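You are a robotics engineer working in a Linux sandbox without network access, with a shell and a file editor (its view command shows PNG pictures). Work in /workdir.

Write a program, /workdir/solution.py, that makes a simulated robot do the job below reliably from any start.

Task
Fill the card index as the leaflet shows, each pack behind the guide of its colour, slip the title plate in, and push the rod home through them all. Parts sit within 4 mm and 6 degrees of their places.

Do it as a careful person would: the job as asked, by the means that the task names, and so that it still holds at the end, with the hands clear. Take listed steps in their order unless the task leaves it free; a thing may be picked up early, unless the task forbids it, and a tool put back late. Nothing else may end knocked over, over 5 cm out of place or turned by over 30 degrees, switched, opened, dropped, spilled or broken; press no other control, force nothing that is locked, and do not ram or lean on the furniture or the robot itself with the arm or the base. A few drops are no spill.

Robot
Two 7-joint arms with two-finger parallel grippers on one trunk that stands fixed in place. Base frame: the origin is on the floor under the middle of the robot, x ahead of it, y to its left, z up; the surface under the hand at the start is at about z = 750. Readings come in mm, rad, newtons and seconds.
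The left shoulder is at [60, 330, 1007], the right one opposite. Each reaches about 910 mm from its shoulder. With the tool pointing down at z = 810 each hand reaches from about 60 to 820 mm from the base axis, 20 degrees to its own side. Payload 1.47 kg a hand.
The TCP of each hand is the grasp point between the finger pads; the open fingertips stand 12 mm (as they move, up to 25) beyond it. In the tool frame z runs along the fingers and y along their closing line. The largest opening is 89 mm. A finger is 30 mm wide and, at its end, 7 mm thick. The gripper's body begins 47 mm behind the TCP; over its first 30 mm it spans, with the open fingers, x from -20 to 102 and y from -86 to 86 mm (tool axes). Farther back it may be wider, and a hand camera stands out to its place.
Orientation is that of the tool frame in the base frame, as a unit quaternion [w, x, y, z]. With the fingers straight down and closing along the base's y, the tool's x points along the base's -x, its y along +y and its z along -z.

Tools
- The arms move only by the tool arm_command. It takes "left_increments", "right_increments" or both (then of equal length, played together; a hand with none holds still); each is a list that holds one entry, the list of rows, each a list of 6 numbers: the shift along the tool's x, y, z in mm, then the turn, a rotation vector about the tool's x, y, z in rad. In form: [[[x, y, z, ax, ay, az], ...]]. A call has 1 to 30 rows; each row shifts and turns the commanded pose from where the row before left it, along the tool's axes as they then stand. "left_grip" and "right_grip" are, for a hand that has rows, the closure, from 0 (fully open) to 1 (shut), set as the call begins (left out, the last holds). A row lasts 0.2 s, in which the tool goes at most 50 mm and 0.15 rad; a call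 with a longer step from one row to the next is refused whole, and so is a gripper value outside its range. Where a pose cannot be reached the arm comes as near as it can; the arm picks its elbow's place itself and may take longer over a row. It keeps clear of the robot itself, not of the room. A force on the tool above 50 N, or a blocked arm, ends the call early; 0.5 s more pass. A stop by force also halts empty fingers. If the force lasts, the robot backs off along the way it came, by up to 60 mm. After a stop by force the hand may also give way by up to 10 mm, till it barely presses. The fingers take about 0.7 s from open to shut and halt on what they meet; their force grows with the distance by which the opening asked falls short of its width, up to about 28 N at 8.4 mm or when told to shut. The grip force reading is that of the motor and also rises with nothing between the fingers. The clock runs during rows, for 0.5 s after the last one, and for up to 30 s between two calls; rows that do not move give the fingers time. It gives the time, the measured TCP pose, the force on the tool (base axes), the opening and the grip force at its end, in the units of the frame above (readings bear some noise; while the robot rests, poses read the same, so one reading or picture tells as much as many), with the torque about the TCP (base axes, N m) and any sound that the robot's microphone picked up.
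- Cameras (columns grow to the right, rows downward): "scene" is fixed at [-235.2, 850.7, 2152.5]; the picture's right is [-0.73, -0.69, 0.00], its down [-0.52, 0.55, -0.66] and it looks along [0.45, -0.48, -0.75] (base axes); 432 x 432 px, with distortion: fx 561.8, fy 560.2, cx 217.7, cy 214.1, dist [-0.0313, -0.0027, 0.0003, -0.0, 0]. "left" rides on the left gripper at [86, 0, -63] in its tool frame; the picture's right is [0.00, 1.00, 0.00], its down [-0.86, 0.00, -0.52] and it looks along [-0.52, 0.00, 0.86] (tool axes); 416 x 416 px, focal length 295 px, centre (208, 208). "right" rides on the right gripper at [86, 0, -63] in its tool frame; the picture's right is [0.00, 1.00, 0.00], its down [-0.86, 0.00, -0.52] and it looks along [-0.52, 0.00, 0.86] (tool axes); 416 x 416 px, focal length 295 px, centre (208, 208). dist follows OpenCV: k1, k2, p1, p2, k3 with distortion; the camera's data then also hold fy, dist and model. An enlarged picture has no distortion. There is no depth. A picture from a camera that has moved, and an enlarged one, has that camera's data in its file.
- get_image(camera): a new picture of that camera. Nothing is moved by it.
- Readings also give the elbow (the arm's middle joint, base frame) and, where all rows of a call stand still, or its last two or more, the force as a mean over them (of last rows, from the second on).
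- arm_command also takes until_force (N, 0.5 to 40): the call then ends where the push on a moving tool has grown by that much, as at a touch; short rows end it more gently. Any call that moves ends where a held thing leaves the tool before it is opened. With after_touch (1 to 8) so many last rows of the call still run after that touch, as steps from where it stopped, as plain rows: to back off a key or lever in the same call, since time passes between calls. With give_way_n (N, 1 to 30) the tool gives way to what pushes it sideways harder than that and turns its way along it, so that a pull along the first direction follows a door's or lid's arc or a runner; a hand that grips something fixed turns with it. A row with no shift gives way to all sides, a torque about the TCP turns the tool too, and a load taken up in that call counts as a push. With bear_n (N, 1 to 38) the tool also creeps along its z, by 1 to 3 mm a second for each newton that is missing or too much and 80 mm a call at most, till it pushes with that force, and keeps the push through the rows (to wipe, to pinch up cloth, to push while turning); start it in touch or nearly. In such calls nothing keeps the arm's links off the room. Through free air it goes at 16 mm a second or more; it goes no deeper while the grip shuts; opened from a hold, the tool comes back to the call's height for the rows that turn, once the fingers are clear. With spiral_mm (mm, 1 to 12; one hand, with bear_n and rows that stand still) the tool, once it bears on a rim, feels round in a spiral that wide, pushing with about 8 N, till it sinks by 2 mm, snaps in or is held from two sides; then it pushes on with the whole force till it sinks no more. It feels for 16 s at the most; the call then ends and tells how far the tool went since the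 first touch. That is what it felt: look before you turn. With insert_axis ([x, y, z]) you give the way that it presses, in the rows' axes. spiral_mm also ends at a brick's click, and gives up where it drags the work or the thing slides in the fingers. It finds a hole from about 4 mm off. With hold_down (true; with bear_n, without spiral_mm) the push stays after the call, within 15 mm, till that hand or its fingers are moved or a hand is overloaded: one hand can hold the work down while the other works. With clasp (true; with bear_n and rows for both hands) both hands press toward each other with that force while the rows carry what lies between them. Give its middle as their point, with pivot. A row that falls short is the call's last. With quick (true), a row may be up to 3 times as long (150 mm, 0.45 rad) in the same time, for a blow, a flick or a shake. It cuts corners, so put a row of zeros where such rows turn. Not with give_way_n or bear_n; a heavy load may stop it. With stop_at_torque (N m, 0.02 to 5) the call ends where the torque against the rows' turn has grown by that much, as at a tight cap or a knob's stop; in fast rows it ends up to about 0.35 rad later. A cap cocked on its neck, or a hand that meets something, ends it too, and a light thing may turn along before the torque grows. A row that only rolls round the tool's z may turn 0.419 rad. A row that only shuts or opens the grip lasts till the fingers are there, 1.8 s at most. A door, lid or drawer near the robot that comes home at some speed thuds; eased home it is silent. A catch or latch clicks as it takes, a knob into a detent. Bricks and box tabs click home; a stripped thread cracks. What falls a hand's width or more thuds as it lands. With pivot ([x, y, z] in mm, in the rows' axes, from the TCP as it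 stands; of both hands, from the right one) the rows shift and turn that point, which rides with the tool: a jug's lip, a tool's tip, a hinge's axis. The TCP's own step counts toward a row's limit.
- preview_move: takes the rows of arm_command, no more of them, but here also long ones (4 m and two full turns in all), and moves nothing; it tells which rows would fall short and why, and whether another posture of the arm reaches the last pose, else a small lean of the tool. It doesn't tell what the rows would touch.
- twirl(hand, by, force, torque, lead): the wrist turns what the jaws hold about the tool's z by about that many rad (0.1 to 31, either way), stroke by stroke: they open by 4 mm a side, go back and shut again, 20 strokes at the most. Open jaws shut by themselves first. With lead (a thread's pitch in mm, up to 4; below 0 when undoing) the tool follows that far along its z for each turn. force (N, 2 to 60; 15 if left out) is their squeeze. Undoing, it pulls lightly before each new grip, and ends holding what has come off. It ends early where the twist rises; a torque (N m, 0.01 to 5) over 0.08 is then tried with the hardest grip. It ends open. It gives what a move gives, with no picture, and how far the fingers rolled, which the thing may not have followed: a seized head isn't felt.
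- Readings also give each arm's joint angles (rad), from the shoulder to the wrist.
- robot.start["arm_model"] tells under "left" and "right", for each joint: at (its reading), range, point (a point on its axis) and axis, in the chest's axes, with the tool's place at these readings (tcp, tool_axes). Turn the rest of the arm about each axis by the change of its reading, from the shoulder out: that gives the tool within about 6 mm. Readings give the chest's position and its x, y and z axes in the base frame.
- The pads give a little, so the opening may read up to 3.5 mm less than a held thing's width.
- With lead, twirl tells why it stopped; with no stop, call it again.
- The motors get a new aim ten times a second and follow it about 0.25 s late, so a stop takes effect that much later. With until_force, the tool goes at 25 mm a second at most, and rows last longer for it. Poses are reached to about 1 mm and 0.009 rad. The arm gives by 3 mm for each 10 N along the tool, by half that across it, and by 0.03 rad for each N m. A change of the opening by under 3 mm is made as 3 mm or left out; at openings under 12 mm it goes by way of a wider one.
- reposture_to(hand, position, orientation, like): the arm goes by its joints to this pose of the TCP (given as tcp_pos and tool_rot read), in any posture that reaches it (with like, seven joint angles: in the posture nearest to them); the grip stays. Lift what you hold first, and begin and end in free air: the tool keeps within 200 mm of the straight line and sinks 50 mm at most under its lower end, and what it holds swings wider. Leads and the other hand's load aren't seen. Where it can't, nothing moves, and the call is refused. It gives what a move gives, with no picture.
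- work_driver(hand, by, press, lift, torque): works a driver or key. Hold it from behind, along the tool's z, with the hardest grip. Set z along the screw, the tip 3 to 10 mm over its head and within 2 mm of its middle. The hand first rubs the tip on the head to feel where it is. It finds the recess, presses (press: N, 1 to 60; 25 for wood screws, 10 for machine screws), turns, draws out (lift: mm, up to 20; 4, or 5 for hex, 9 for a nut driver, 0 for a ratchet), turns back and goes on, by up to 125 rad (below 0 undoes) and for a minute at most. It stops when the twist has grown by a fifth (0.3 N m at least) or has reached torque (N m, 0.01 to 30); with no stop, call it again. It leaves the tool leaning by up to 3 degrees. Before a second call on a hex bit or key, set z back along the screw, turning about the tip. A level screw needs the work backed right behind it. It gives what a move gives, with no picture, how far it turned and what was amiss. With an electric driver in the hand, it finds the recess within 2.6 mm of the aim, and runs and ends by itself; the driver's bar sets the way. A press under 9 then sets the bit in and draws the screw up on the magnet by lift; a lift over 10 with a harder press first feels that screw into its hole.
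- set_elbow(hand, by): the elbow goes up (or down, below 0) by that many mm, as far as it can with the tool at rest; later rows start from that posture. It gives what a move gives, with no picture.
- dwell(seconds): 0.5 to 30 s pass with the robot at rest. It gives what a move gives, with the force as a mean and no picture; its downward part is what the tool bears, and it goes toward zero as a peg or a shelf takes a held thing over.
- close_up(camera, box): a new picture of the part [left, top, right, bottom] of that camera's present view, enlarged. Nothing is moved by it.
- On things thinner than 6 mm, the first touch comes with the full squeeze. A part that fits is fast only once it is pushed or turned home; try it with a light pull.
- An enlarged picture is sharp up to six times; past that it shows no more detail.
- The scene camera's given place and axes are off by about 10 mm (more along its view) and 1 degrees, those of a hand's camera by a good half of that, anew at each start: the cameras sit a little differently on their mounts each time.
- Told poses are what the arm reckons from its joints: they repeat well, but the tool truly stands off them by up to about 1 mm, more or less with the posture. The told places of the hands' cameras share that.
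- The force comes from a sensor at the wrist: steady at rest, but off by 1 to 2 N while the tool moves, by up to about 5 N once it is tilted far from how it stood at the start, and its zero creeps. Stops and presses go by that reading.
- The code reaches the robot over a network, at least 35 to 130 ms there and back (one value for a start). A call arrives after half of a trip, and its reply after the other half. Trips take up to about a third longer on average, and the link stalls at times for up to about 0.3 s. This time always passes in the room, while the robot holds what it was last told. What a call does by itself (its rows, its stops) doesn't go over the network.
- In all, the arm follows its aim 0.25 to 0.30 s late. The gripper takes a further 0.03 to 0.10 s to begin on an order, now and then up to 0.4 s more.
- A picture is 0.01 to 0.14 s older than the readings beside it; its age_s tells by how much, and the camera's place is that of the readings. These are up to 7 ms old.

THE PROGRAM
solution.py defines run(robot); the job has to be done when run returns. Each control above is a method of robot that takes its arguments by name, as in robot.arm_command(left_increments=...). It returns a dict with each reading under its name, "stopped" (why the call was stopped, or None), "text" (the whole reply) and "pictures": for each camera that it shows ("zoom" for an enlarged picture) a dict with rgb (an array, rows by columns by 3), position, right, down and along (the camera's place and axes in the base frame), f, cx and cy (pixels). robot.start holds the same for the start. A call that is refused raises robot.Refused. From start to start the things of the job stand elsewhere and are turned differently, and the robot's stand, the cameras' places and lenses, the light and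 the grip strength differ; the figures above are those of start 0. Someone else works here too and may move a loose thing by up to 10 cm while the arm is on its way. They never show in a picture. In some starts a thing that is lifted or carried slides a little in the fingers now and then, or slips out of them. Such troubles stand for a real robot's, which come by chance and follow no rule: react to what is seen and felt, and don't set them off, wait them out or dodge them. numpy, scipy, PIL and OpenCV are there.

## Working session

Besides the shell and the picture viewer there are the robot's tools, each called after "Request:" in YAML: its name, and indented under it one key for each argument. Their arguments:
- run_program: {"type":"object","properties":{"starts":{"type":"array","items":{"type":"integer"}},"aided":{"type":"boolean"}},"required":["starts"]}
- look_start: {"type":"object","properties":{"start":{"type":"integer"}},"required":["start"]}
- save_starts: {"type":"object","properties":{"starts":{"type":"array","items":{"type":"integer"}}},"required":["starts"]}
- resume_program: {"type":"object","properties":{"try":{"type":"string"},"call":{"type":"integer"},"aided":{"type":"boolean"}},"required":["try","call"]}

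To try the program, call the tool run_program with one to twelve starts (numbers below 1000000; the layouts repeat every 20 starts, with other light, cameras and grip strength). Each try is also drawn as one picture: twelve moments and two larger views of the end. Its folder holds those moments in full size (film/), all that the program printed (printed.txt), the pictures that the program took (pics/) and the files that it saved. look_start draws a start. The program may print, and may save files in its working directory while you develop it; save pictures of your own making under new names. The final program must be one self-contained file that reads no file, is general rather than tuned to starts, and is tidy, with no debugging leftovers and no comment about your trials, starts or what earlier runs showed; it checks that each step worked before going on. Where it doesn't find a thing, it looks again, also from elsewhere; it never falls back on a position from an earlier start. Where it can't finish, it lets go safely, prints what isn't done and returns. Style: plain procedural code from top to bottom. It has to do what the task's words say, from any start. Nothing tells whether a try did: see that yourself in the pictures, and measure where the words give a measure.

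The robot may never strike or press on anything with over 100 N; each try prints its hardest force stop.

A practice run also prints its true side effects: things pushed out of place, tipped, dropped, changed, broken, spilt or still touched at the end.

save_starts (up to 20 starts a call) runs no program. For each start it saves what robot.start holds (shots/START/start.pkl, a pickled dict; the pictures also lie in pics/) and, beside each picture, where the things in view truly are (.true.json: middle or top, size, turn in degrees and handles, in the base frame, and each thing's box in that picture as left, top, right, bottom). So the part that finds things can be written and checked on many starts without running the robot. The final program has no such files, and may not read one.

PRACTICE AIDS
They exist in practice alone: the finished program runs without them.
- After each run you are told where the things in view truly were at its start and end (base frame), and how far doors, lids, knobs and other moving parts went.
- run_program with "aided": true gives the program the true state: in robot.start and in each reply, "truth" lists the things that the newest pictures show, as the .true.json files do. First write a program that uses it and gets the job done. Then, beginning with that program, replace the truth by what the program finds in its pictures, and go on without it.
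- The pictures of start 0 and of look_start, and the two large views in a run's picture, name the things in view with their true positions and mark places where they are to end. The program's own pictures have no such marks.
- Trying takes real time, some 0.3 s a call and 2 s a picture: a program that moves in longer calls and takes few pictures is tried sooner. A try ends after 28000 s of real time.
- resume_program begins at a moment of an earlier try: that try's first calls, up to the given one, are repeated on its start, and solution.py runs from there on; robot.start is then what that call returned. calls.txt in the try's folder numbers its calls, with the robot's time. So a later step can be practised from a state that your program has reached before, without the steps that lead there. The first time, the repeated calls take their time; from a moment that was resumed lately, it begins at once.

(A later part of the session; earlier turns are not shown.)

Request:
run_program:
  starts: [522,539,520,524,526,528]

```text
start 522: the program ran to its end; ended at 1235 s after 775 calls; force stops 0; side effects: none; picture: runs/054_start522/film.png
truly, at the start (base frame, mm): index case middle [568.0, 66.0, 794.0], turned 117.0 degrees; index pack middle [473.0, 331.0, 795.0], turned -26.0 degrees; tab guide middle [477.0, -264.0, 805.0], turned 10.0 degrees; index pack middle [424.0, 234.0, 795.0], turned -26.0 degrees; tab guide middle [461.0, -169.0, 805.0], turned 10.0 degrees; index pack middle [505.0, 395.0, 795.0], turned -26.0 degrees; tab guide middle [482.0, -295.0, 805.0], turned 10.0 degrees; index pack middle [440.0, 266.0, 795.0], turned -26.0 degrees; tab guide middle [456.0, -137.0, 805.0], turned 10.0 degrees; index pack middle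 [489.0, 363.0, 795.0], turned -26.0 degrees; tab guide middle [472.0, -232.0, 805.0], turned 10.0 degrees; index pack middle [457.0, 299.0, 795.0], turned -26.0 degrees; tab guide middle [466.0, -201.0, 805.0], turned 10.0 degrees; back stop middle [663.0, 343.0, 785.0], turned -29.0 degrees; title plate middle [450.0, -106.0, 778.0], turned 10.0 degrees; brass rod middle [750.0, -167.0, 770.0], turned 3.0 degrees
truly, at the end (base frame, mm): index case middle [523.0, 29.0, 794.0], turned -89.0 degrees; index pack middle [454.0, 29.0, 795.0], turned -89.0 degrees; tab guide middle [440.0, 28.0, 805.0], turned -89.0 degrees; index pack middle [482.0, 29.0, 795.0], turned -89.0 degrees; tab guide middle [468.0, 29.0, 805.0], turned -89.0 degrees; index pack middle [510.0, 29.0, 795.0], turned -89.0 degrees; tab guide middle [496.0, 29.0, 805.0], turned -89.0 degrees; index pack middle [538.0, 30.0, 795.0], turned -89.0 degrees; tab guide middle [524.0, 30.0, 805.0], turned -89.0 degrees; index pack middle [566.0, 30.0, 795.0], turned -89.0 degrees; tab guide middle [552.0, 30.0, 805.0], turned -89.0 degrees; index pack middle [594.0, 31.0, 795.0], turned -89.0 degrees; tab guide middle [580.0, 31.0, 805.0], turned -89.0 degrees; back stop middle [613.0, 30.0, 793.0], turned -89.0 degrees; title plate middle [418.0, 28.0, 819.0], turned -89.0 degrees; brass rod middle [516.0, 29.0, 769.0], turned -90.0 degrees
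Trouble: the case was not where it had stood
Trouble: the right hand did not get there (stopped in row 5 (right hand): the held thing left the tool; the commanded pose is now the measured one)
The card index is filled.

start 539: the program ran to its end; ended at 1103 s after 684 calls; force stops 0; side effects: none; picture: runs/054_start539/film.png
truly, at the start (base frame, mm): index case middle [514.0, -52.0, 794.0], turned -97.0 degrees; index pack middle [476.0, 246.0, 795.0], turned -4.0 degrees; tab guide middle [536.0, -408.0, 805.0], turned 8.0 degrees; index pack middle [468.0, 139.0, 795.0], turned -4.0 degrees; tab guide middle [523.0, -313.0, 805.0], turned 8.0 degrees; index pack middle [482.0, 318.0, 795.0], turned -4.0 degrees; tab guide middle [541.0, -440.0, 805.0], turned 8.0 degrees; index pack middle [471.0, 175.0, 795.0], turned -4.0 degrees; tab guide middle [518.0, -282.0, 805.0], turned 8.0 degrees; index pack middle [479.0, 282.0, 795.0], turned -4.0 degrees; tab guide middle [532.0, -377.0, 805.0], turned 8.0 degrees; index pack middle [474.0, 210.0, 795.0], turned -4.0 degrees; tab guide middle [527.0, -345.0, 805.0], turned 8.0 degrees; back stop middle [644.0, 267.0, 785.0], turned -13.0 degrees; title plate middle [514.0, -250.0, 778.0], turned 8.0 degrees; brass rod middle [692.0, -388.0, 770.0], turned -10.0 degrees
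truly, at the end (base frame, mm): index case middle [522.0, 1.0, 794.0], turned -91.0 degrees; index pack middle [452.0, 2.0, 795.0], turned -91.0 degrees; tab guide middle [439.0, 3.0, 805.0], turned -90.0 degrees; index pack middle [481.0, 2.0, 795.0], turned -90.0 degrees; tab guide middle [466.0, 2.0, 805.0], turned -90.0 degrees; index pack middle [508.0, 2.0, 795.0], turned -91.0 degrees; tab guide middle [494.0, 1.0, 805.0], turned -91.0 degrees; index pack middle [537.0, 1.0, 795.0], turned -91.0 degrees; tab guide middle [523.0, 2.0, 805.0], turned -90.0 degrees; index pack middle [565.0, 2.0, 795.0], turned -91.0 degrees; tab guide middle [551.0, 2.0, 805.0], turned -91.0 degrees; index pack middle [592.0, 1.0, 795.0], turned -91.0 degrees; tab guide middle [579.0, 1.0, 805.0], turned -91.0 degrees; back stop middle [612.0, 0.0, 793.0], turned -91.0 degrees; title plate middle [417.0, 3.0, 819.0], turned -90.0 degrees; brass rod middle [514.0, 2.0, 769.0], turned -91.0 degrees
Trouble: the left hand did not get there (stopped in row 5 (left hand): the held thing left the tool; the commanded pose is now the measured one)
The card index is filled.

start 520: the program ran to its end; ended at 1175 s after 749 calls; force stops 0; side effects: none; picture: runs/054_start520/film.png
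truly, at the start (base frame, mm): index case middle [610.0, 67.0, 794.0], turned 104.0 degrees; index pack middle [492.0, 299.0, 795.0], turned -2.0 degrees; tab guide middle [558.0, -321.0, 805.0], turned 17.0 degrees; index pack middle [487.0, 191.0, 795.0], turned -2.0 degrees; tab guide middle [529.0, -230.0, 805.0], turned 17.0 degrees; index pack middle [494.0, 371.0, 795.0], turned -2.0 degrees; tab guide middle [568.0, -352.0, 805.0], turned 17.0 degrees; index pack middle [489.0, 227.0, 795.0], turned -2.0 degrees; tab guide middle [520.0, -199.0, 805.0], turned 17.0 degrees; index pack middle [493.0, 335.0, 795.0], turned -2.0 degrees; tab guide middle [549.0, -291.0, 805.0], turned 17.0 degrees; index pack middle [490.0, 263.0, 795.0], turned -2.0 degrees; tab guide middle [539.0, -260.0, 805.0], turned 17.0 degrees; back stop middle [662.0, 247.0, 785.0], turned -39.0 degrees; title plate middle [510.0, -169.0, 778.0], turned 17.0 degrees; brass rod middle [752.0, -264.0, 770.0], turned -21.0 degrees
truly, at the end (base frame, mm): index case middle [571.0, -2.0, 794.0], turned -91.0 degrees; index pack middle [502.0, -1.0, 795.0], turned -90.0 degrees; tab guide middle [487.0, -1.0, 805.0], turned -91.0 degrees; index pack middle [530.0, -1.0, 795.0], turned -91.0 degrees; tab guide middle [516.0, -1.0, 805.0], turned -91.0 degrees; index pack middle [558.0, -2.0, 795.0], turned -90.0 degrees; tab guide middle [544.0, -1.0, 805.0], turned -91.0 degrees; index pack middle [586.0, -1.0, 795.0], turned -91.0 degrees; tab guide middle [572.0, -2.0, 805.0], turned -91.0 degrees; index pack middle [614.0, -1.0, 795.0], turned -91.0 degrees; tab guide middle [600.0, -1.0, 805.0], turned -91.0 degrees; index pack middle [642.0, -2.0, 795.0], turned -91.0 degrees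; tab guide middle [628.0, -2.0, 805.0], turned -91.0 degrees; back stop middle [662.0, -2.0, 793.0], turned -90.0 degrees; title plate middle [466.0, -1.0, 819.0], turned -90.0 degrees; brass rod middle [564.0, -1.0, 769.0], turned -91.0 degrees
Trouble: the case was not where it had stood
Trouble: the left hand did not get there (stopped in row 13 (left hand): the held thing left the tool; the commanded pose is now the measured one)
Trouble: the right hand did not get there (stopped in row 5 (right hand): the held thing left the tool; the commanded pose is now the measured one)
The card index is filled.

start 524: the program ran to its end; ended at 1163 s after 748 calls; force stops 0; side effects: none; picture: runs/054_start524/film.png
truly, at the start (base frame, mm): index case middle [422.0, 20.0, 794.0], turned 102.0 degrees; index pack middle [417.0, 267.0, 795.0], turned 5.0 degrees; tab guide middle [469.0, -416.0, 805.0], turned 18.0 degrees; index pack middle [427.0, 159.0, 795.0], turned 5.0 degrees; tab guide middle [440.0, -325.0, 805.0], turned 18.0 degrees; index pack middle [411.0, 338.0, 795.0], turned 5.0 degrees; tab guide middle [479.0, -447.0, 805.0], turned 18.0 degrees; index pack middle [424.0, 195.0, 795.0], turned 5.0 degrees; tab guide middle [430.0, -295.0, 805.0], turned 18.0 degrees; index pack middle [414.0, 302.0, 795.0], turned 5.0 degrees; tab guide middle [459.0, -386.0, 805.0], turned 18.0 degrees; index pack middle [420.0, 231.0, 795.0], turned 5.0 degrees; tab guide middle [449.0, -356.0, 805.0], turned 18.0 degrees; back stop middle [598.0, 172.0, 785.0], turned 21.0 degrees; title plate middle [420.0, -264.0, 778.0], turned 18.0 degrees; brass rod middle [597.0, -377.0, 770.0], turned -14.0 degrees
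truly, at the end (base frame, mm): index case middle [484.0, -1.0, 794.0], turned -90.0 degrees; index pack middle [414.0, -1.0, 795.0], turned -90.0 degrees; tab guide middle [400.0, -1.0, 805.0], turned -90.0 degrees; index pack middle [442.0, -2.0, 795.0], turned -90.0 degrees; tab guide middle [428.0, -1.0, 805.0], turned -90.0 degrees; index pack middle [470.0, -1.0, 795.0], turned -90.0 degrees; tab guide middle [456.0, -1.0, 805.0], turned -90.0 degrees; index pack middle [498.0, -1.0, 795.0], turned -90.0 degrees; tab guide middle [484.0, -1.0, 805.0], turned -90.0 degrees; index pack middle [526.0, 0.0, 795.0], turned -90.0 degrees; tab guide middle [512.0, 0.0, 805.0], turned -90.0 degrees; index pack middle [554.0, 0.0, 795.0], turned -90.0 degrees; tab guide middle [540.0, 0.0, 805.0], turned -90.0 degrees; back stop middle [574.0, 0.0, 793.0], turned -90.0 degrees; title plate middle [378.0, -1.0, 819.0], turned -89.0 degrees; brass rod middle [476.0, 0.0, 769.0], turned -90.0 degrees
Trouble: the left hand did not get there (stopped in row 7 (left hand): the held thing left the tool; the commanded pose is now the measured one)
Trouble: the right hand did not get there (stopped in row 5 (right hand): the held thing left the tool; the commanded pose is now the measured one)
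The card index is filled.

start 526: the program ran to its end; ended at 1037 s after 639 calls; force stops 0; side effects: none; picture: runs/054_start526/film.png
truly, at the start (base frame, mm): index case middle [441.0, -33.0, 794.0], turned 124.0 degrees; index pack middle [329.0, 288.0, 795.0], turned 8.0 degrees; tab guide middle [366.0, -359.0, 805.0], turned -19.0 degrees; index pack middle [344.0, 181.0, 795.0], turned 8.0 degrees; tab guide middle [397.0, -268.0, 805.0], turned -19.0 degrees; index pack middle [318.0, 359.0, 795.0], turned 8.0 degrees; tab guide middle [355.0, -389.0, 805.0], turned -19.0 degrees; index pack middle [339.0, 217.0, 795.0], turned 8.0 degrees; tab guide middle [407.0, -238.0, 805.0], turned -19.0 degrees; index pack middle [324.0, 324.0, 795.0], turned 8.0 degrees; tab guide middle [376.0, -329.0, 805.0], turned -19.0 degrees; index pack middle [334.0, 252.0, 795.0], turned 8.0 degrees; tab guide middle [386.0, -299.0, 805.0], turned -19.0 degrees; back stop middle [520.0, 372.0, 785.0], turned -23.0 degrees; title plate middle [417.0, -208.0, 778.0], turned -19.0 degrees; brass rod middle [570.0, -279.0, 770.0], turned -16.0 degrees
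truly, at the end (base frame, mm): index case middle [483.0, -1.0, 794.0], turned -90.0 degrees; index pack middle [413.0, -1.0, 795.0], turned -90.0 degrees; tab guide middle [400.0, -1.0, 805.0], turned -90.0 degrees; index pack middle [441.0, 0.0, 795.0], turned -90.0 degrees; tab guide middle [428.0, -1.0, 805.0], turned -90.0 degrees; index pack middle [469.0, -1.0, 795.0], turned -90.0 degrees; tab guide middle [456.0, -1.0, 805.0], turned -89.0 degrees; index pack middle [498.0, 0.0, 795.0], turned -90.0 degrees; tab guide middle [484.0, -1.0, 805.0], turned -90.0 degrees; index pack middle [526.0, 0.0, 795.0], turned -90.0 degrees; tab guide middle [512.0, 0.0, 805.0], turned -90.0 degrees; index pack middle [554.0, 0.0, 795.0], turned -90.0 degrees; tab guide middle [540.0, 0.0, 805.0], turned -90.0 degrees; back stop middle [574.0, 1.0, 793.0], turned -90.0 degrees; title plate middle [379.0, -1.0, 819.0], turned -90.0 degrees; brass rod middle [475.0, 0.0, 769.0], turned -90.0 degrees
The card index is filled.

start 528: the program ran to its end; ended at 1002 s after 638 calls; force stops 0; side effects: none; picture: runs/054_start528/film.png
truly, at the start (base frame, mm): index case middle [498.0, 44.0, 794.0], turned 56.0 degrees; index pack middle [374.0, 462.0, 795.0], turned 6.0 degrees; tab guide middle [336.0, -281.0, 805.0], turned -16.0 degrees; index pack middle [384.0, 354.0, 795.0], turned 6.0 degrees; tab guide middle [362.0, -188.0, 805.0], turned -16.0 degrees; index pack middle [366.0, 533.0, 795.0], turned 6.0 degrees; tab guide middle [327.0, -312.0, 805.0], turned -16.0 degrees; index pack middle [381.0, 390.0, 795.0], turned 6.0 degrees; tab guide middle [370.0, -158.0, 805.0], turned -16.0 degrees; index pack middle [370.0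, 498.0, 795.0], turned 6.0 degrees; tab guide middle [345.0, -250.0, 805.0], turned -16.0 degrees; index pack middle [377.0, 426.0, 795.0], turned 6.0 degrees; tab guide middle [353.0, -219.0, 805.0], turned -16.0 degrees; back stop middle [527.0, 423.0, 785.0], turned 4.0 degrees; title plate middle [379.0, -127.0, 778.0], turned -16.0 degrees; brass rod middle [521.0, -269.0, 770.0], turned -3.0 degrees
truly, at the end (base frame, mm): index case middle [483.0, 6.0, 794.0], turned -90.0 degrees; index pack middle [413.0, 6.0, 795.0], turned -90.0 degrees; tab guide middle [399.0, 6.0, 805.0], turned -90.0 degrees; index pack middle [441.0, 6.0, 795.0], turned -90.0 degrees; tab guide middle [427.0, 6.0, 805.0], turned -90.0 degrees; index pack middle [470.0, 7.0, 795.0], turned -90.0 degrees; tab guide middle [455.0, 6.0, 805.0], turned -90.0 degrees; index pack middle [498.0, 6.0, 795.0], turned -90.0 degrees; tab guide middle [483.0, 6.0, 805.0], turned -90.0 degrees; index pack middle [526.0, 6.0, 795.0], turned -90.0 degrees; tab guide middle [512.0, 6.0, 805.0], turned -90.0 degrees; index pack middle [553.0, 6.0, 795.0], turned -90.0 degrees; tab guide middle [540.0, 6.0, 805.0], turned -90.0 degrees; back stop middle [573.0, 6.0, 793.0], turned -90.0 degrees; title plate middle [378.0, 7.0, 819.0], turned -90.0 degrees; brass rod middle [475.0, 6.0, 769.0], turned -90.0 degrees
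The card index is filled.
```

View /workdir/runs/054_start520/film.png

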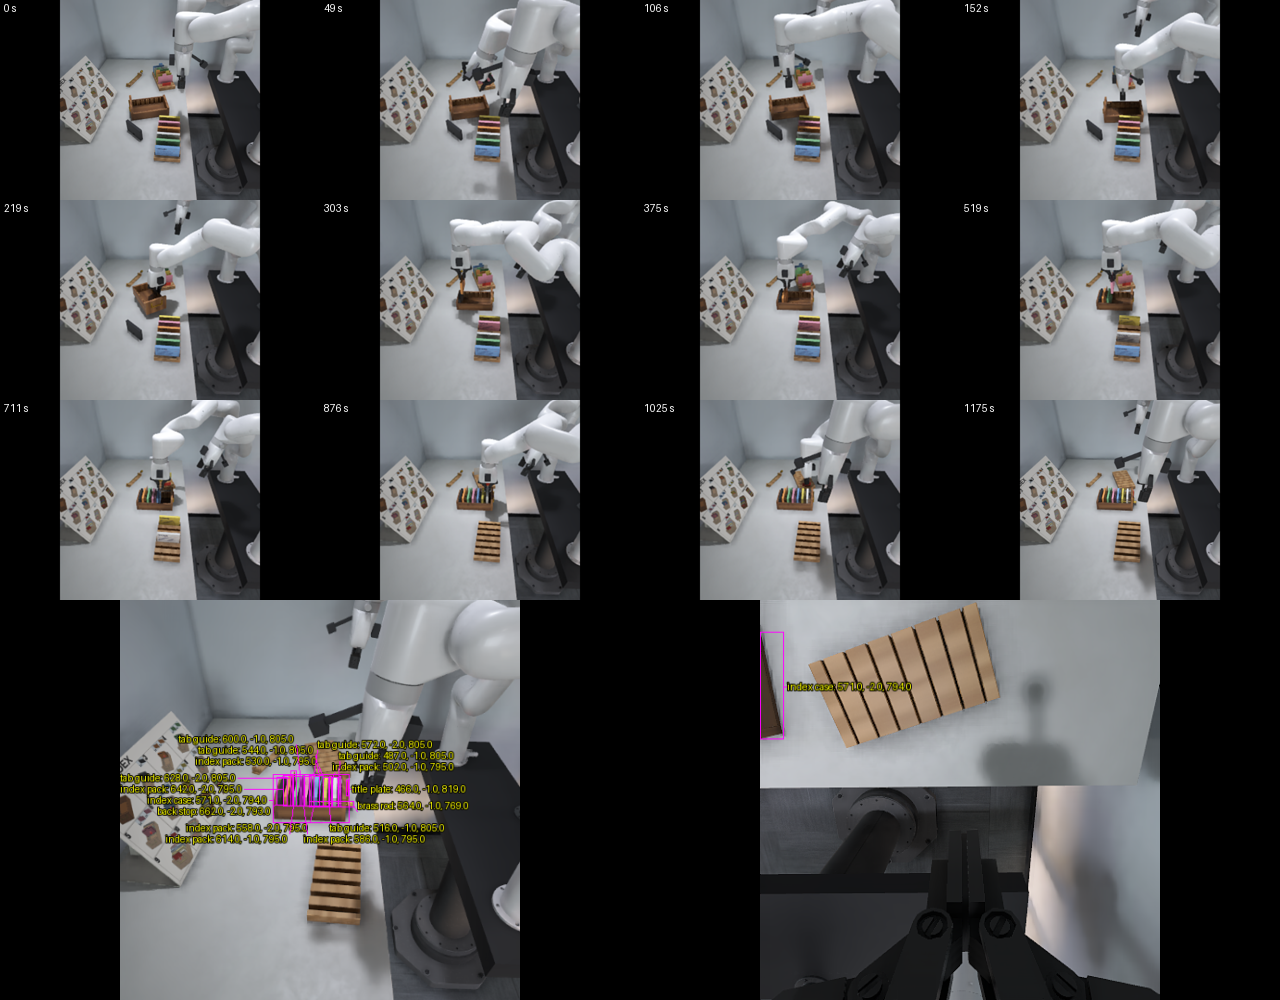

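```bash
cd /workdir && cp solution.py /tmp/final_054.py; ls runs/054_start520 runs/054_start520/film; for s in 522 539 520 524; do echo == $s; grep -n -i -B1 -A1 "left the tool" runs/054_start$s/calls.txt | cut -c1-200; done
```

```text
runs/054_start520:
calls.txt
film
film.png
pics
printed.txt
solution.py

runs/054_start520/film:
00_0s.png
01_49s.png
02_106s.png
03_152s.png
04_219s.png
05_303s.png
06_375s.png
07_519s.png
08_711s.png
09_876s.png
10_1025s.png
11_1175s.png
== 522
== 539
== 520
== 524
```

Request:
run_program:
  starts: [521,523,525,527,529,531,533]

```text
start 521: the program ran to its end; ended at 1011 s after 650 calls; force stops 0; side effects: none; picture: runs/055_start521/film.png
truly, at the start (base frame, mm): index case middle [645.0, -36.0, 794.0], turned -167.0 degrees; index pack middle [560.0, 269.0, 795.0], turned 2.0 degrees; tab guide middle [474.0, -383.0, 805.0], turned -10.0 degrees; index pack middle [563.0, 161.0, 795.0], turned 2.0 degrees; tab guide middle [491.0, -288.0, 805.0], turned -10.0 degrees; index pack middle [558.0, 341.0, 795.0], turned 2.0 degrees; tab guide middle [469.0, -415.0, 805.0], turned -10.0 degrees; index pack middle [562.0, 197.0, 795.0], turned 2.0 degrees; tab guide middle [497.0, -257.0, 805.0], turned -10.0 degrees; index pack middle [559.0, 305.0, 795.0], turned 2.0 degrees; tab guide middle [480.0, -352.0, 805.0], turned -10.0 degrees; index pack middle [561.0, 233.0, 795.0], turned 2.0 degrees; tab guide middle [485.0, -320.0, 805.0], turned -10.0 degrees; back stop middle [698.0, 215.0, 785.0], turned -30.0 degrees; title plate middle [502.0, -225.0, 778.0], turned -10.0 degrees; brass rod middle [705.0, -320.0, 770.0], turned 18.0 degrees
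truly, at the end (base frame, mm): index case middle [573.0, 0.0, 794.0], turned -89.0 degrees; index pack middle [504.0, -2.0, 795.0], turned -89.0 degrees; tab guide middle [489.0, -2.0, 805.0], turned -88.0 degrees; index pack middle [532.0, -1.0, 795.0], turned -88.0 degrees; tab guide middle [517.0, 0.0, 805.0], turned -88.0 degrees; index pack middle [560.0, 0.0, 795.0], turned -89.0 degrees; tab guide middle [545.0, 0.0, 805.0], turned -88.0 degrees; index pack middle [588.0, 1.0, 795.0], turned -89.0 degrees; tab guide middle [573.0, 1.0, 805.0], turned -88.0 degrees; index pack middle [616.0, 2.0, 795.0], turned -89.0 degrees; tab guide middle [602.0, 2.0, 805.0], turned -89.0 degrees; index pack middle [643.0, 2.0, 795.0], turned -89.0 degrees; tab guide middle [630.0, 1.0, 805.0], turned -89.0 degrees; back stop middle [663.0, 3.0, 793.0], turned -88.0 degrees; title plate middle [468.0, -2.0, 819.0], turned -88.0 degrees; brass rod middle [565.0, 1.0, 769.0], turned -89.0 degrees
The card index is filled.

start 523: the program ran to its end; ended at 991 s after 638 calls; force stops 0; side effects: none; picture: runs/055_start523/film.png
truly, at the start (base frame, mm): index case middle [472.0, -2.0, 794.0], turned 77.0 degrees; index pack middle [439.0, 234.0, 795.0], turned -7.0 degrees; tab guide middle [410.0, -312.0, 805.0], turned -3.0 degrees; index pack middle [427.0, 127.0, 795.0], turned -7.0 degrees; tab guide middle [415.0, -216.0, 805.0], turned -3.0 degrees; index pack middle [448.0, 306.0, 795.0], turned -7.0 degrees; tab guide middle [408.0, -344.0, 805.0], turned -3.0 degrees; index pack middle [431.0, 163.0, 795.0], turned -7.0 degrees; tab guide middle [417.0, -184.0, 805.0], turned -3.0 degrees; index pack middle [443.0, 270.0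, 795.0], turned -7.0 degrees; tab guide middle [412.0, -280.0, 805.0], turned -3.0 degrees; index pack middle [435.0, 198.0, 795.0], turned -7.0 degrees; tab guide middle [413.0, -248.0, 805.0], turned -3.0 degrees; back stop middle [571.0, 203.0, 785.0], turned 30.0 degrees; title plate middle [419.0, -152.0, 778.0], turned -3.0 degrees; brass rod middle [637.0, -342.0, 770.0], turned -12.0 degrees
truly, at the end (base frame, mm): index case middle [482.0, -9.0, 794.0], turned -90.0 degrees; index pack middle [413.0, -8.0, 795.0], turned -91.0 degrees; tab guide middle [398.0, -8.0, 805.0], turned -90.0 degrees; index pack middle [441.0, -9.0, 795.0], turned -90.0 degrees; tab guide middle [427.0, -9.0, 805.0], turned -90.0 degrees; index pack middle [468.0, -8.0, 795.0], turned -91.0 degrees; tab guide middle [455.0, -9.0, 805.0], turned -90.0 degrees; index pack middle [497.0, -8.0, 795.0], turned -90.0 degrees; tab guide middle [482.0, -9.0, 805.0], turned -90.0 degrees; index pack middle [525.0, -9.0, 795.0], turned -90.0 degrees; tab guide middle [511.0, -9.0, 805.0], turned -90.0 degrees; index pack middle [553.0, -9.0, 795.0], turned -90.0 degrees; tab guide middle [539.0, -9.0, 805.0], turned -90.0 degrees; back stop middle [572.0, -9.0, 793.0], turned -90.0 degrees; title plate middle [377.0, -8.0, 819.0], turned -90.0 degrees; brass rod middle [475.0, -8.0, 769.0], turned -90.0 degrees
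The card index is filled.

start 525: the program ran to its end; ended at 1085 s after 702 calls; force stops 0; side effects: none; picture: runs/055_start525/film.png
truly, at the start (base frame, mm): index case middle [567.0, 61.0, 794.0], turned 162.0 degrees; index pack middle [387.0, 215.0, 795.0], turned 5.0 degrees; tab guide middle [493.0, -320.0, 805.0], turned -10.0 degrees; index pack middle [396.0, 107.0, 795.0], turned 5.0 degrees; tab guide middle [509.0, -225.0, 805.0], turned -10.0 degrees; index pack middle [381.0, 287.0, 795.0], turned 5.0 degrees; tab guide middle [488.0, -351.0, 805.0], turned -10.0 degrees; index pack middle [393.0, 143.0, 795.0], turned 5.0 degrees; tab guide middle [515.0, -194.0, 805.0], turned -10.0 degrees; index pack middle [384.0, 251.0, 795.0], turned 5.0 degrees; tab guide middle [499.0, -288.0, 805.0], turned -10.0 degrees; index pack middle [390.0, 179.0, 795.0], turned 5.0 degrees; tab guide middle [504.0, -257.0, 805.0], turned -10.0 degrees; back stop middle [646.0, 252.0, 785.0], turned -29.0 degrees; title plate middle [520.0, -162.0, 778.0], turned -10.0 degrees; brass rod middle [644.0, -399.0, 770.0], turned 5.0 degrees
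truly, at the end (base frame, mm): index case middle [483.0, -27.0, 794.0], turned -90.0 degrees; index pack middle [413.0, -27.0, 795.0], turned -90.0 degrees; tab guide middle [399.0, -27.0, 805.0], turned -90.0 degrees; index pack middle [441.0, -27.0, 795.0], turned -90.0 degrees; tab guide middle [427.0, -27.0, 805.0], turned -90.0 degrees; index pack middle [469.0, -26.0, 795.0], turned -90.0 degrees; tab guide middle [455.0, -27.0, 805.0], turned -90.0 degrees; index pack middle [498.0, -26.0, 795.0], turned -90.0 degrees; tab guide middle [483.0, -27.0, 805.0], turned -90.0 degrees; index pack middle [526.0, -27.0, 795.0], turned -90.0 degrees; tab guide middle [512.0, -26.0, 805.0], turned -90.0 degrees; index pack middle [553.0, -26.0, 795.0], turned -90.0 degrees; tab guide middle [540.0, -26.0, 805.0], turned -90.0 degrees; back stop middle [573.0, -26.0, 793.0], turned -90.0 degrees; title plate middle [378.0, -26.0, 819.0], turned -90.0 degrees; brass rod middle [475.0, -27.0, 769.0], turned -90.0 degrees
Trouble: the left hand did not get there (stopped in row 5 (left hand): the held thing left the tool; the commanded pose is now the measured one)
The card index is filled.

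start 527: the program ran to its end; ended at 1067 s after 665 calls; force stops 0; side effects: none; picture: runs/055_start527/film.png
truly, at the start (base frame, mm): index case middle [625.0, 119.0, 794.0], turned 107.0 degrees; index pack middle [534.0, 484.0, 795.0], turned 1.0 degrees; tab guide middle [554.0, -201.0, 805.0], turned 10.0 degrees; index pack middle [536.0, 376.0, 795.0], turned 1.0 degrees; tab guide middle [538.0, -107.0, 805.0], turned 10.0 degrees; index pack middle [534.0, 556.0, 795.0], turned 1.0 degrees; tab guide middle [560.0, -233.0, 805.0], turned 10.0 degrees; index pack middle [535.0, 412.0, 795.0], turned 1.0 degrees; tab guide middle [532.0, -75.0, 805.0], turned 10.0 degrees; index pack middle [534.0, 520.0, 795.0], turned 1.0 degrees; tab guide middle [549.0, -170.0, 805.0], turned 10.0 degrees; index pack middle [535.0, 448.0, 795.0], turned 1.0 degrees; tab guide middle [543.0, -138.0, 805.0], turned 10.0 degrees; back stop middle [805.0, 373.0, 785.0], turned 39.0 degrees; title plate middle [527.0, -44.0, 778.0], turned 10.0 degrees; brass rod middle [719.0, -125.0, 770.0], turned 8.0 degrees
truly, at the end (base frame, mm): index case middle [553.0, 94.0, 794.0], turned -95.0 degrees; index pack middle [484.0, 100.0, 795.0], turned -95.0 degrees; tab guide middle [470.0, 102.0, 805.0], turned -95.0 degrees; index pack middle [512.0, 97.0, 795.0], turned -95.0 degrees; tab guide middle [498.0, 99.0, 805.0], turned -95.0 degrees; index pack middle [539.0, 95.0, 795.0], turned -95.0 degrees; tab guide middle [526.0, 97.0, 805.0], turned -95.0 degrees; index pack middle [568.0, 93.0, 795.0], turned -95.0 degrees; tab guide middle [553.0, 94.0, 805.0], turned -95.0 degrees; index pack middle [596.0, 90.0, 795.0], turned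 -95.0 degrees; tab guide middle [582.0, 91.0, 805.0], turned -95.0 degrees; index pack middle [623.0, 87.0, 795.0], turned -95.0 degrees; tab guide middle [610.0, 89.0, 805.0], turned -95.0 degrees; back stop middle [643.0, 86.0, 793.0], turned -95.0 degrees; title plate middle [449.0, 104.0, 819.0], turned -95.0 degrees; brass rod middle [545.0, 94.0, 769.0], turned -95.0 degrees
Trouble: the left hand did not get there (stopped in row 11 (left hand): the held thing left the tool; the commanded pose is now the measured one)
The card index is filled.

start 529: the program ran to its end; ended at 988 s after 646 calls; force stops 0; side effects: none; picture: runs/055_start529/film.png
truly, at the start (base frame, mm): index case middle [506.0, 116.0, 794.0], turned 158.0 degrees; index pack middle [374.0, 408.0, 795.0], turned 18.0 degrees; tab guide middle [327.0, -278.0, 805.0], turned -28.0 degrees; index pack middle [407.0, 305.0, 795.0], turned 18.0 degrees; tab guide middle [372.0, -194.0, 805.0], turned -28.0 degrees; index pack middle [351.0, 476.0, 795.0], turned 18.0 degrees; tab guide middle [312.0, -307.0, 805.0], turned -28.0 degrees; index pack middle [396.0, 339.0, 795.0], turned 18.0 degrees; tab guide middle [387.0, -165.0, 805.0], turned -28.0 degrees; index pack middle [363.0, 442.0, 795.0], turned 18.0 degrees; tab guide middle [342.0, -250.0, 805.0], turned -28.0 degrees; index pack middle [385.0, 374.0, 795.0], turned 18.0 degrees; tab guide middle [357.0, -222.0, 805.0], turned -28.0 degrees; back stop middle [545.0, 275.0, 785.0], turned 1.0 degrees; title plate middle [402.0, -137.0, 778.0], turned -28.0 degrees; brass rod middle [598.0, -275.0, 770.0], turned 26.0 degrees
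truly, at the end (base frame, mm): index case middle [482.0, 17.0, 794.0], turned -90.0 degrees; index pack middle [412.0, 17.0, 795.0], turned -90.0 degrees; tab guide middle [398.0, 17.0, 805.0], turned -90.0 degrees; index pack middle [440.0, 17.0, 795.0], turned -90.0 degrees; tab guide middle [426.0, 17.0, 805.0], turned -90.0 degrees; index pack middle [468.0, 17.0, 795.0], turned -90.0 degrees; tab guide middle [454.0, 17.0, 805.0], turned -90.0 degrees; index pack middle [497.0, 17.0, 795.0], turned -90.0 degrees; tab guide middle [482.0, 17.0, 805.0], turned -90.0 degrees; index pack middle [525.0, 17.0, 795.0], turned -90.0 degrees; tab guide middle [511.0, 17.0, 805.0], turned -90.0 degrees; index pack middle [552.0, 18.0, 795.0], turned -90.0 degrees; tab guide middle [539.0, 17.0, 805.0], turned -90.0 degrees; back stop middle [572.0, 18.0, 793.0], turned -90.0 degrees; title plate middle [377.0, 17.0, 819.0], turned -90.0 degrees; brass rod middle [474.0, 17.0, 769.0], turned -90.0 degrees
The card index is filled.

start 531: the program ran to its end; ended at 986 s after 637 calls; force stops 0; side effects: none; picture: runs/055_start531/film.png
truly, at the start (base frame, mm): index case middle [672.0, -26.0, 794.0], turned -34.0 degrees; index pack middle [518.0, 346.0, 795.0], turned 32.0 degrees; tab guide middle [477.0, -214.0, 805.0], turned 4.0 degrees; index pack middle [574.0, 254.0, 795.0], turned 32.0 degrees; tab guide middle [471.0, -118.0, 805.0], turned 4.0 degrees; index pack middle [480.0, 407.0, 795.0], turned 32.0 degrees; tab guide middle [480.0, -246.0, 805.0], turned 4.0 degrees; index pack middle [556.0, 284.0, 795.0], turned 32.0 degrees; tab guide middle [469.0, -86.0, 805.0], turned 4.0 degrees; index pack middle [499.0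, 376.0, 795.0], turned 32.0 degrees; tab guide middle [475.0, -182.0, 805.0], turned 4.0 degrees; index pack middle [537.0, 315.0, 795.0], turned 32.0 degrees; tab guide middle [473.0, -150.0, 805.0], turned 4.0 degrees; back stop middle [721.0, 202.0, 785.0], turned -40.0 degrees; title plate middle [467.0, -55.0, 778.0], turned 4.0 degrees; brass rod middle [793.0, -325.0, 770.0], turned -2.0 degrees
truly, at the end (base frame, mm): index case middle [572.0, 70.0, 794.0], turned -95.0 degrees; index pack middle [502.0, 77.0, 795.0], turned -95.0 degrees; tab guide middle [488.0, 78.0, 805.0], turned -95.0 degrees; index pack middle [530.0, 74.0, 795.0], turned -96.0 degrees; tab guide middle [516.0, 75.0, 805.0], turned -95.0 degrees; index pack middle [558.0, 72.0, 795.0], turned -95.0 degrees; tab guide middle [544.0, 73.0, 805.0], turned -95.0 degrees; index pack middle [586.0, 70.0, 795.0], turned -95.0 degrees; tab guide middle [572.0, 70.0, 805.0], turned -95.0 degrees; index pack middle [614.0, 67.0, 795.0], turned -95.0 degrees; tab guide middle [600.0, 68.0, 805.0], turned -95.0 degrees; index pack middle [642.0, 64.0, 795.0], turned -95.0 degrees; tab guide middle [628.0, 65.0, 805.0], turned -95.0 degrees; back stop middle [661.0, 62.0, 793.0], turned -95.0 degrees; title plate middle [467.0, 80.0, 819.0], turned -95.0 degrees; brass rod middle [564.0, 71.0, 769.0], turned -95.0 degrees
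The card index is filled.

start 533: the program ran to its end; ended at 1048 s after 662 calls; force stops 0; side effects: none; picture: runs/055_start533/film.png
truly, at the start (base frame, mm): index case middle [701.0, 67.0, 794.0], turned -54.0 degrees; index pack middle [553.0, 463.0, 795.0], turned 16.0 degrees; tab guide middle [643.0, -324.0, 805.0], turned 23.0 degrees; index pack middle [583.0, 359.0, 795.0], turned 16.0 degrees; tab guide middle [605.0, -236.0, 805.0], turned 23.0 degrees; index pack middle [533.0, 532.0, 795.0], turned 16.0 degrees; tab guide middle [655.0, -354.0, 805.0], turned 23.0 degrees; index pack middle [573.0, 394.0, 795.0], turned 16.0 degrees; tab guide middle [592.0, -207.0, 805.0], turned 23.0 degrees; index pack middle [543.0, 498.0, 795.0], turned 16.0 degrees; tab guide middle [630.0, -295.0, 805.0], turned 23.0 degrees; index pack middle [563.0, 428.0, 795.0], turned 16.0 degrees; tab guide middle [617.0, -265.0, 805.0], turned 23.0 degrees; back stop middle [809.0, 425.0, 785.0], turned 12.0 degrees; title plate middle [579.0, -177.0, 778.0], turned 23.0 degrees; brass rod middle [807.0, -212.0, 770.0], turned 33.0 degrees
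truly, at the end (base frame, mm): index case middle [581.0, 15.0, 794.0], turned -91.0 degrees; index pack middle [512.0, 16.0, 795.0], turned -91.0 degrees; tab guide middle [498.0, 16.0, 805.0], turned -91.0 degrees; index pack middle [540.0, 15.0, 795.0], turned -91.0 degrees; tab guide middle [526.0, 15.0, 805.0], turned -90.0 degrees; index pack middle [568.0, 16.0, 795.0], turned -91.0 degrees; tab guide middle [554.0, 15.0, 805.0], turned -91.0 degrees; index pack middle [596.0, 15.0, 795.0], turned -91.0 degrees; tab guide middle [582.0, 15.0, 805.0], turned -91.0 degrees; index pack middle [624.0, 14.0, 795.0], turned -91.0 degrees; tab guide middle [610.0, 15.0, 805.0], turned -91.0 degrees; index pack middle [652.0, 14.0, 795.0], turned -91.0 degrees; tab guide middle [638.0, 15.0, 805.0], turned -91.0 degrees; back stop middle [672.0, 15.0, 793.0], turned -90.0 degrees; title plate middle [476.0, 15.0, 819.0], turned -91.0 degrees; brass rod middle [574.0, 15.0, 769.0], turned -91.0 degrees
The card index is filled.
```

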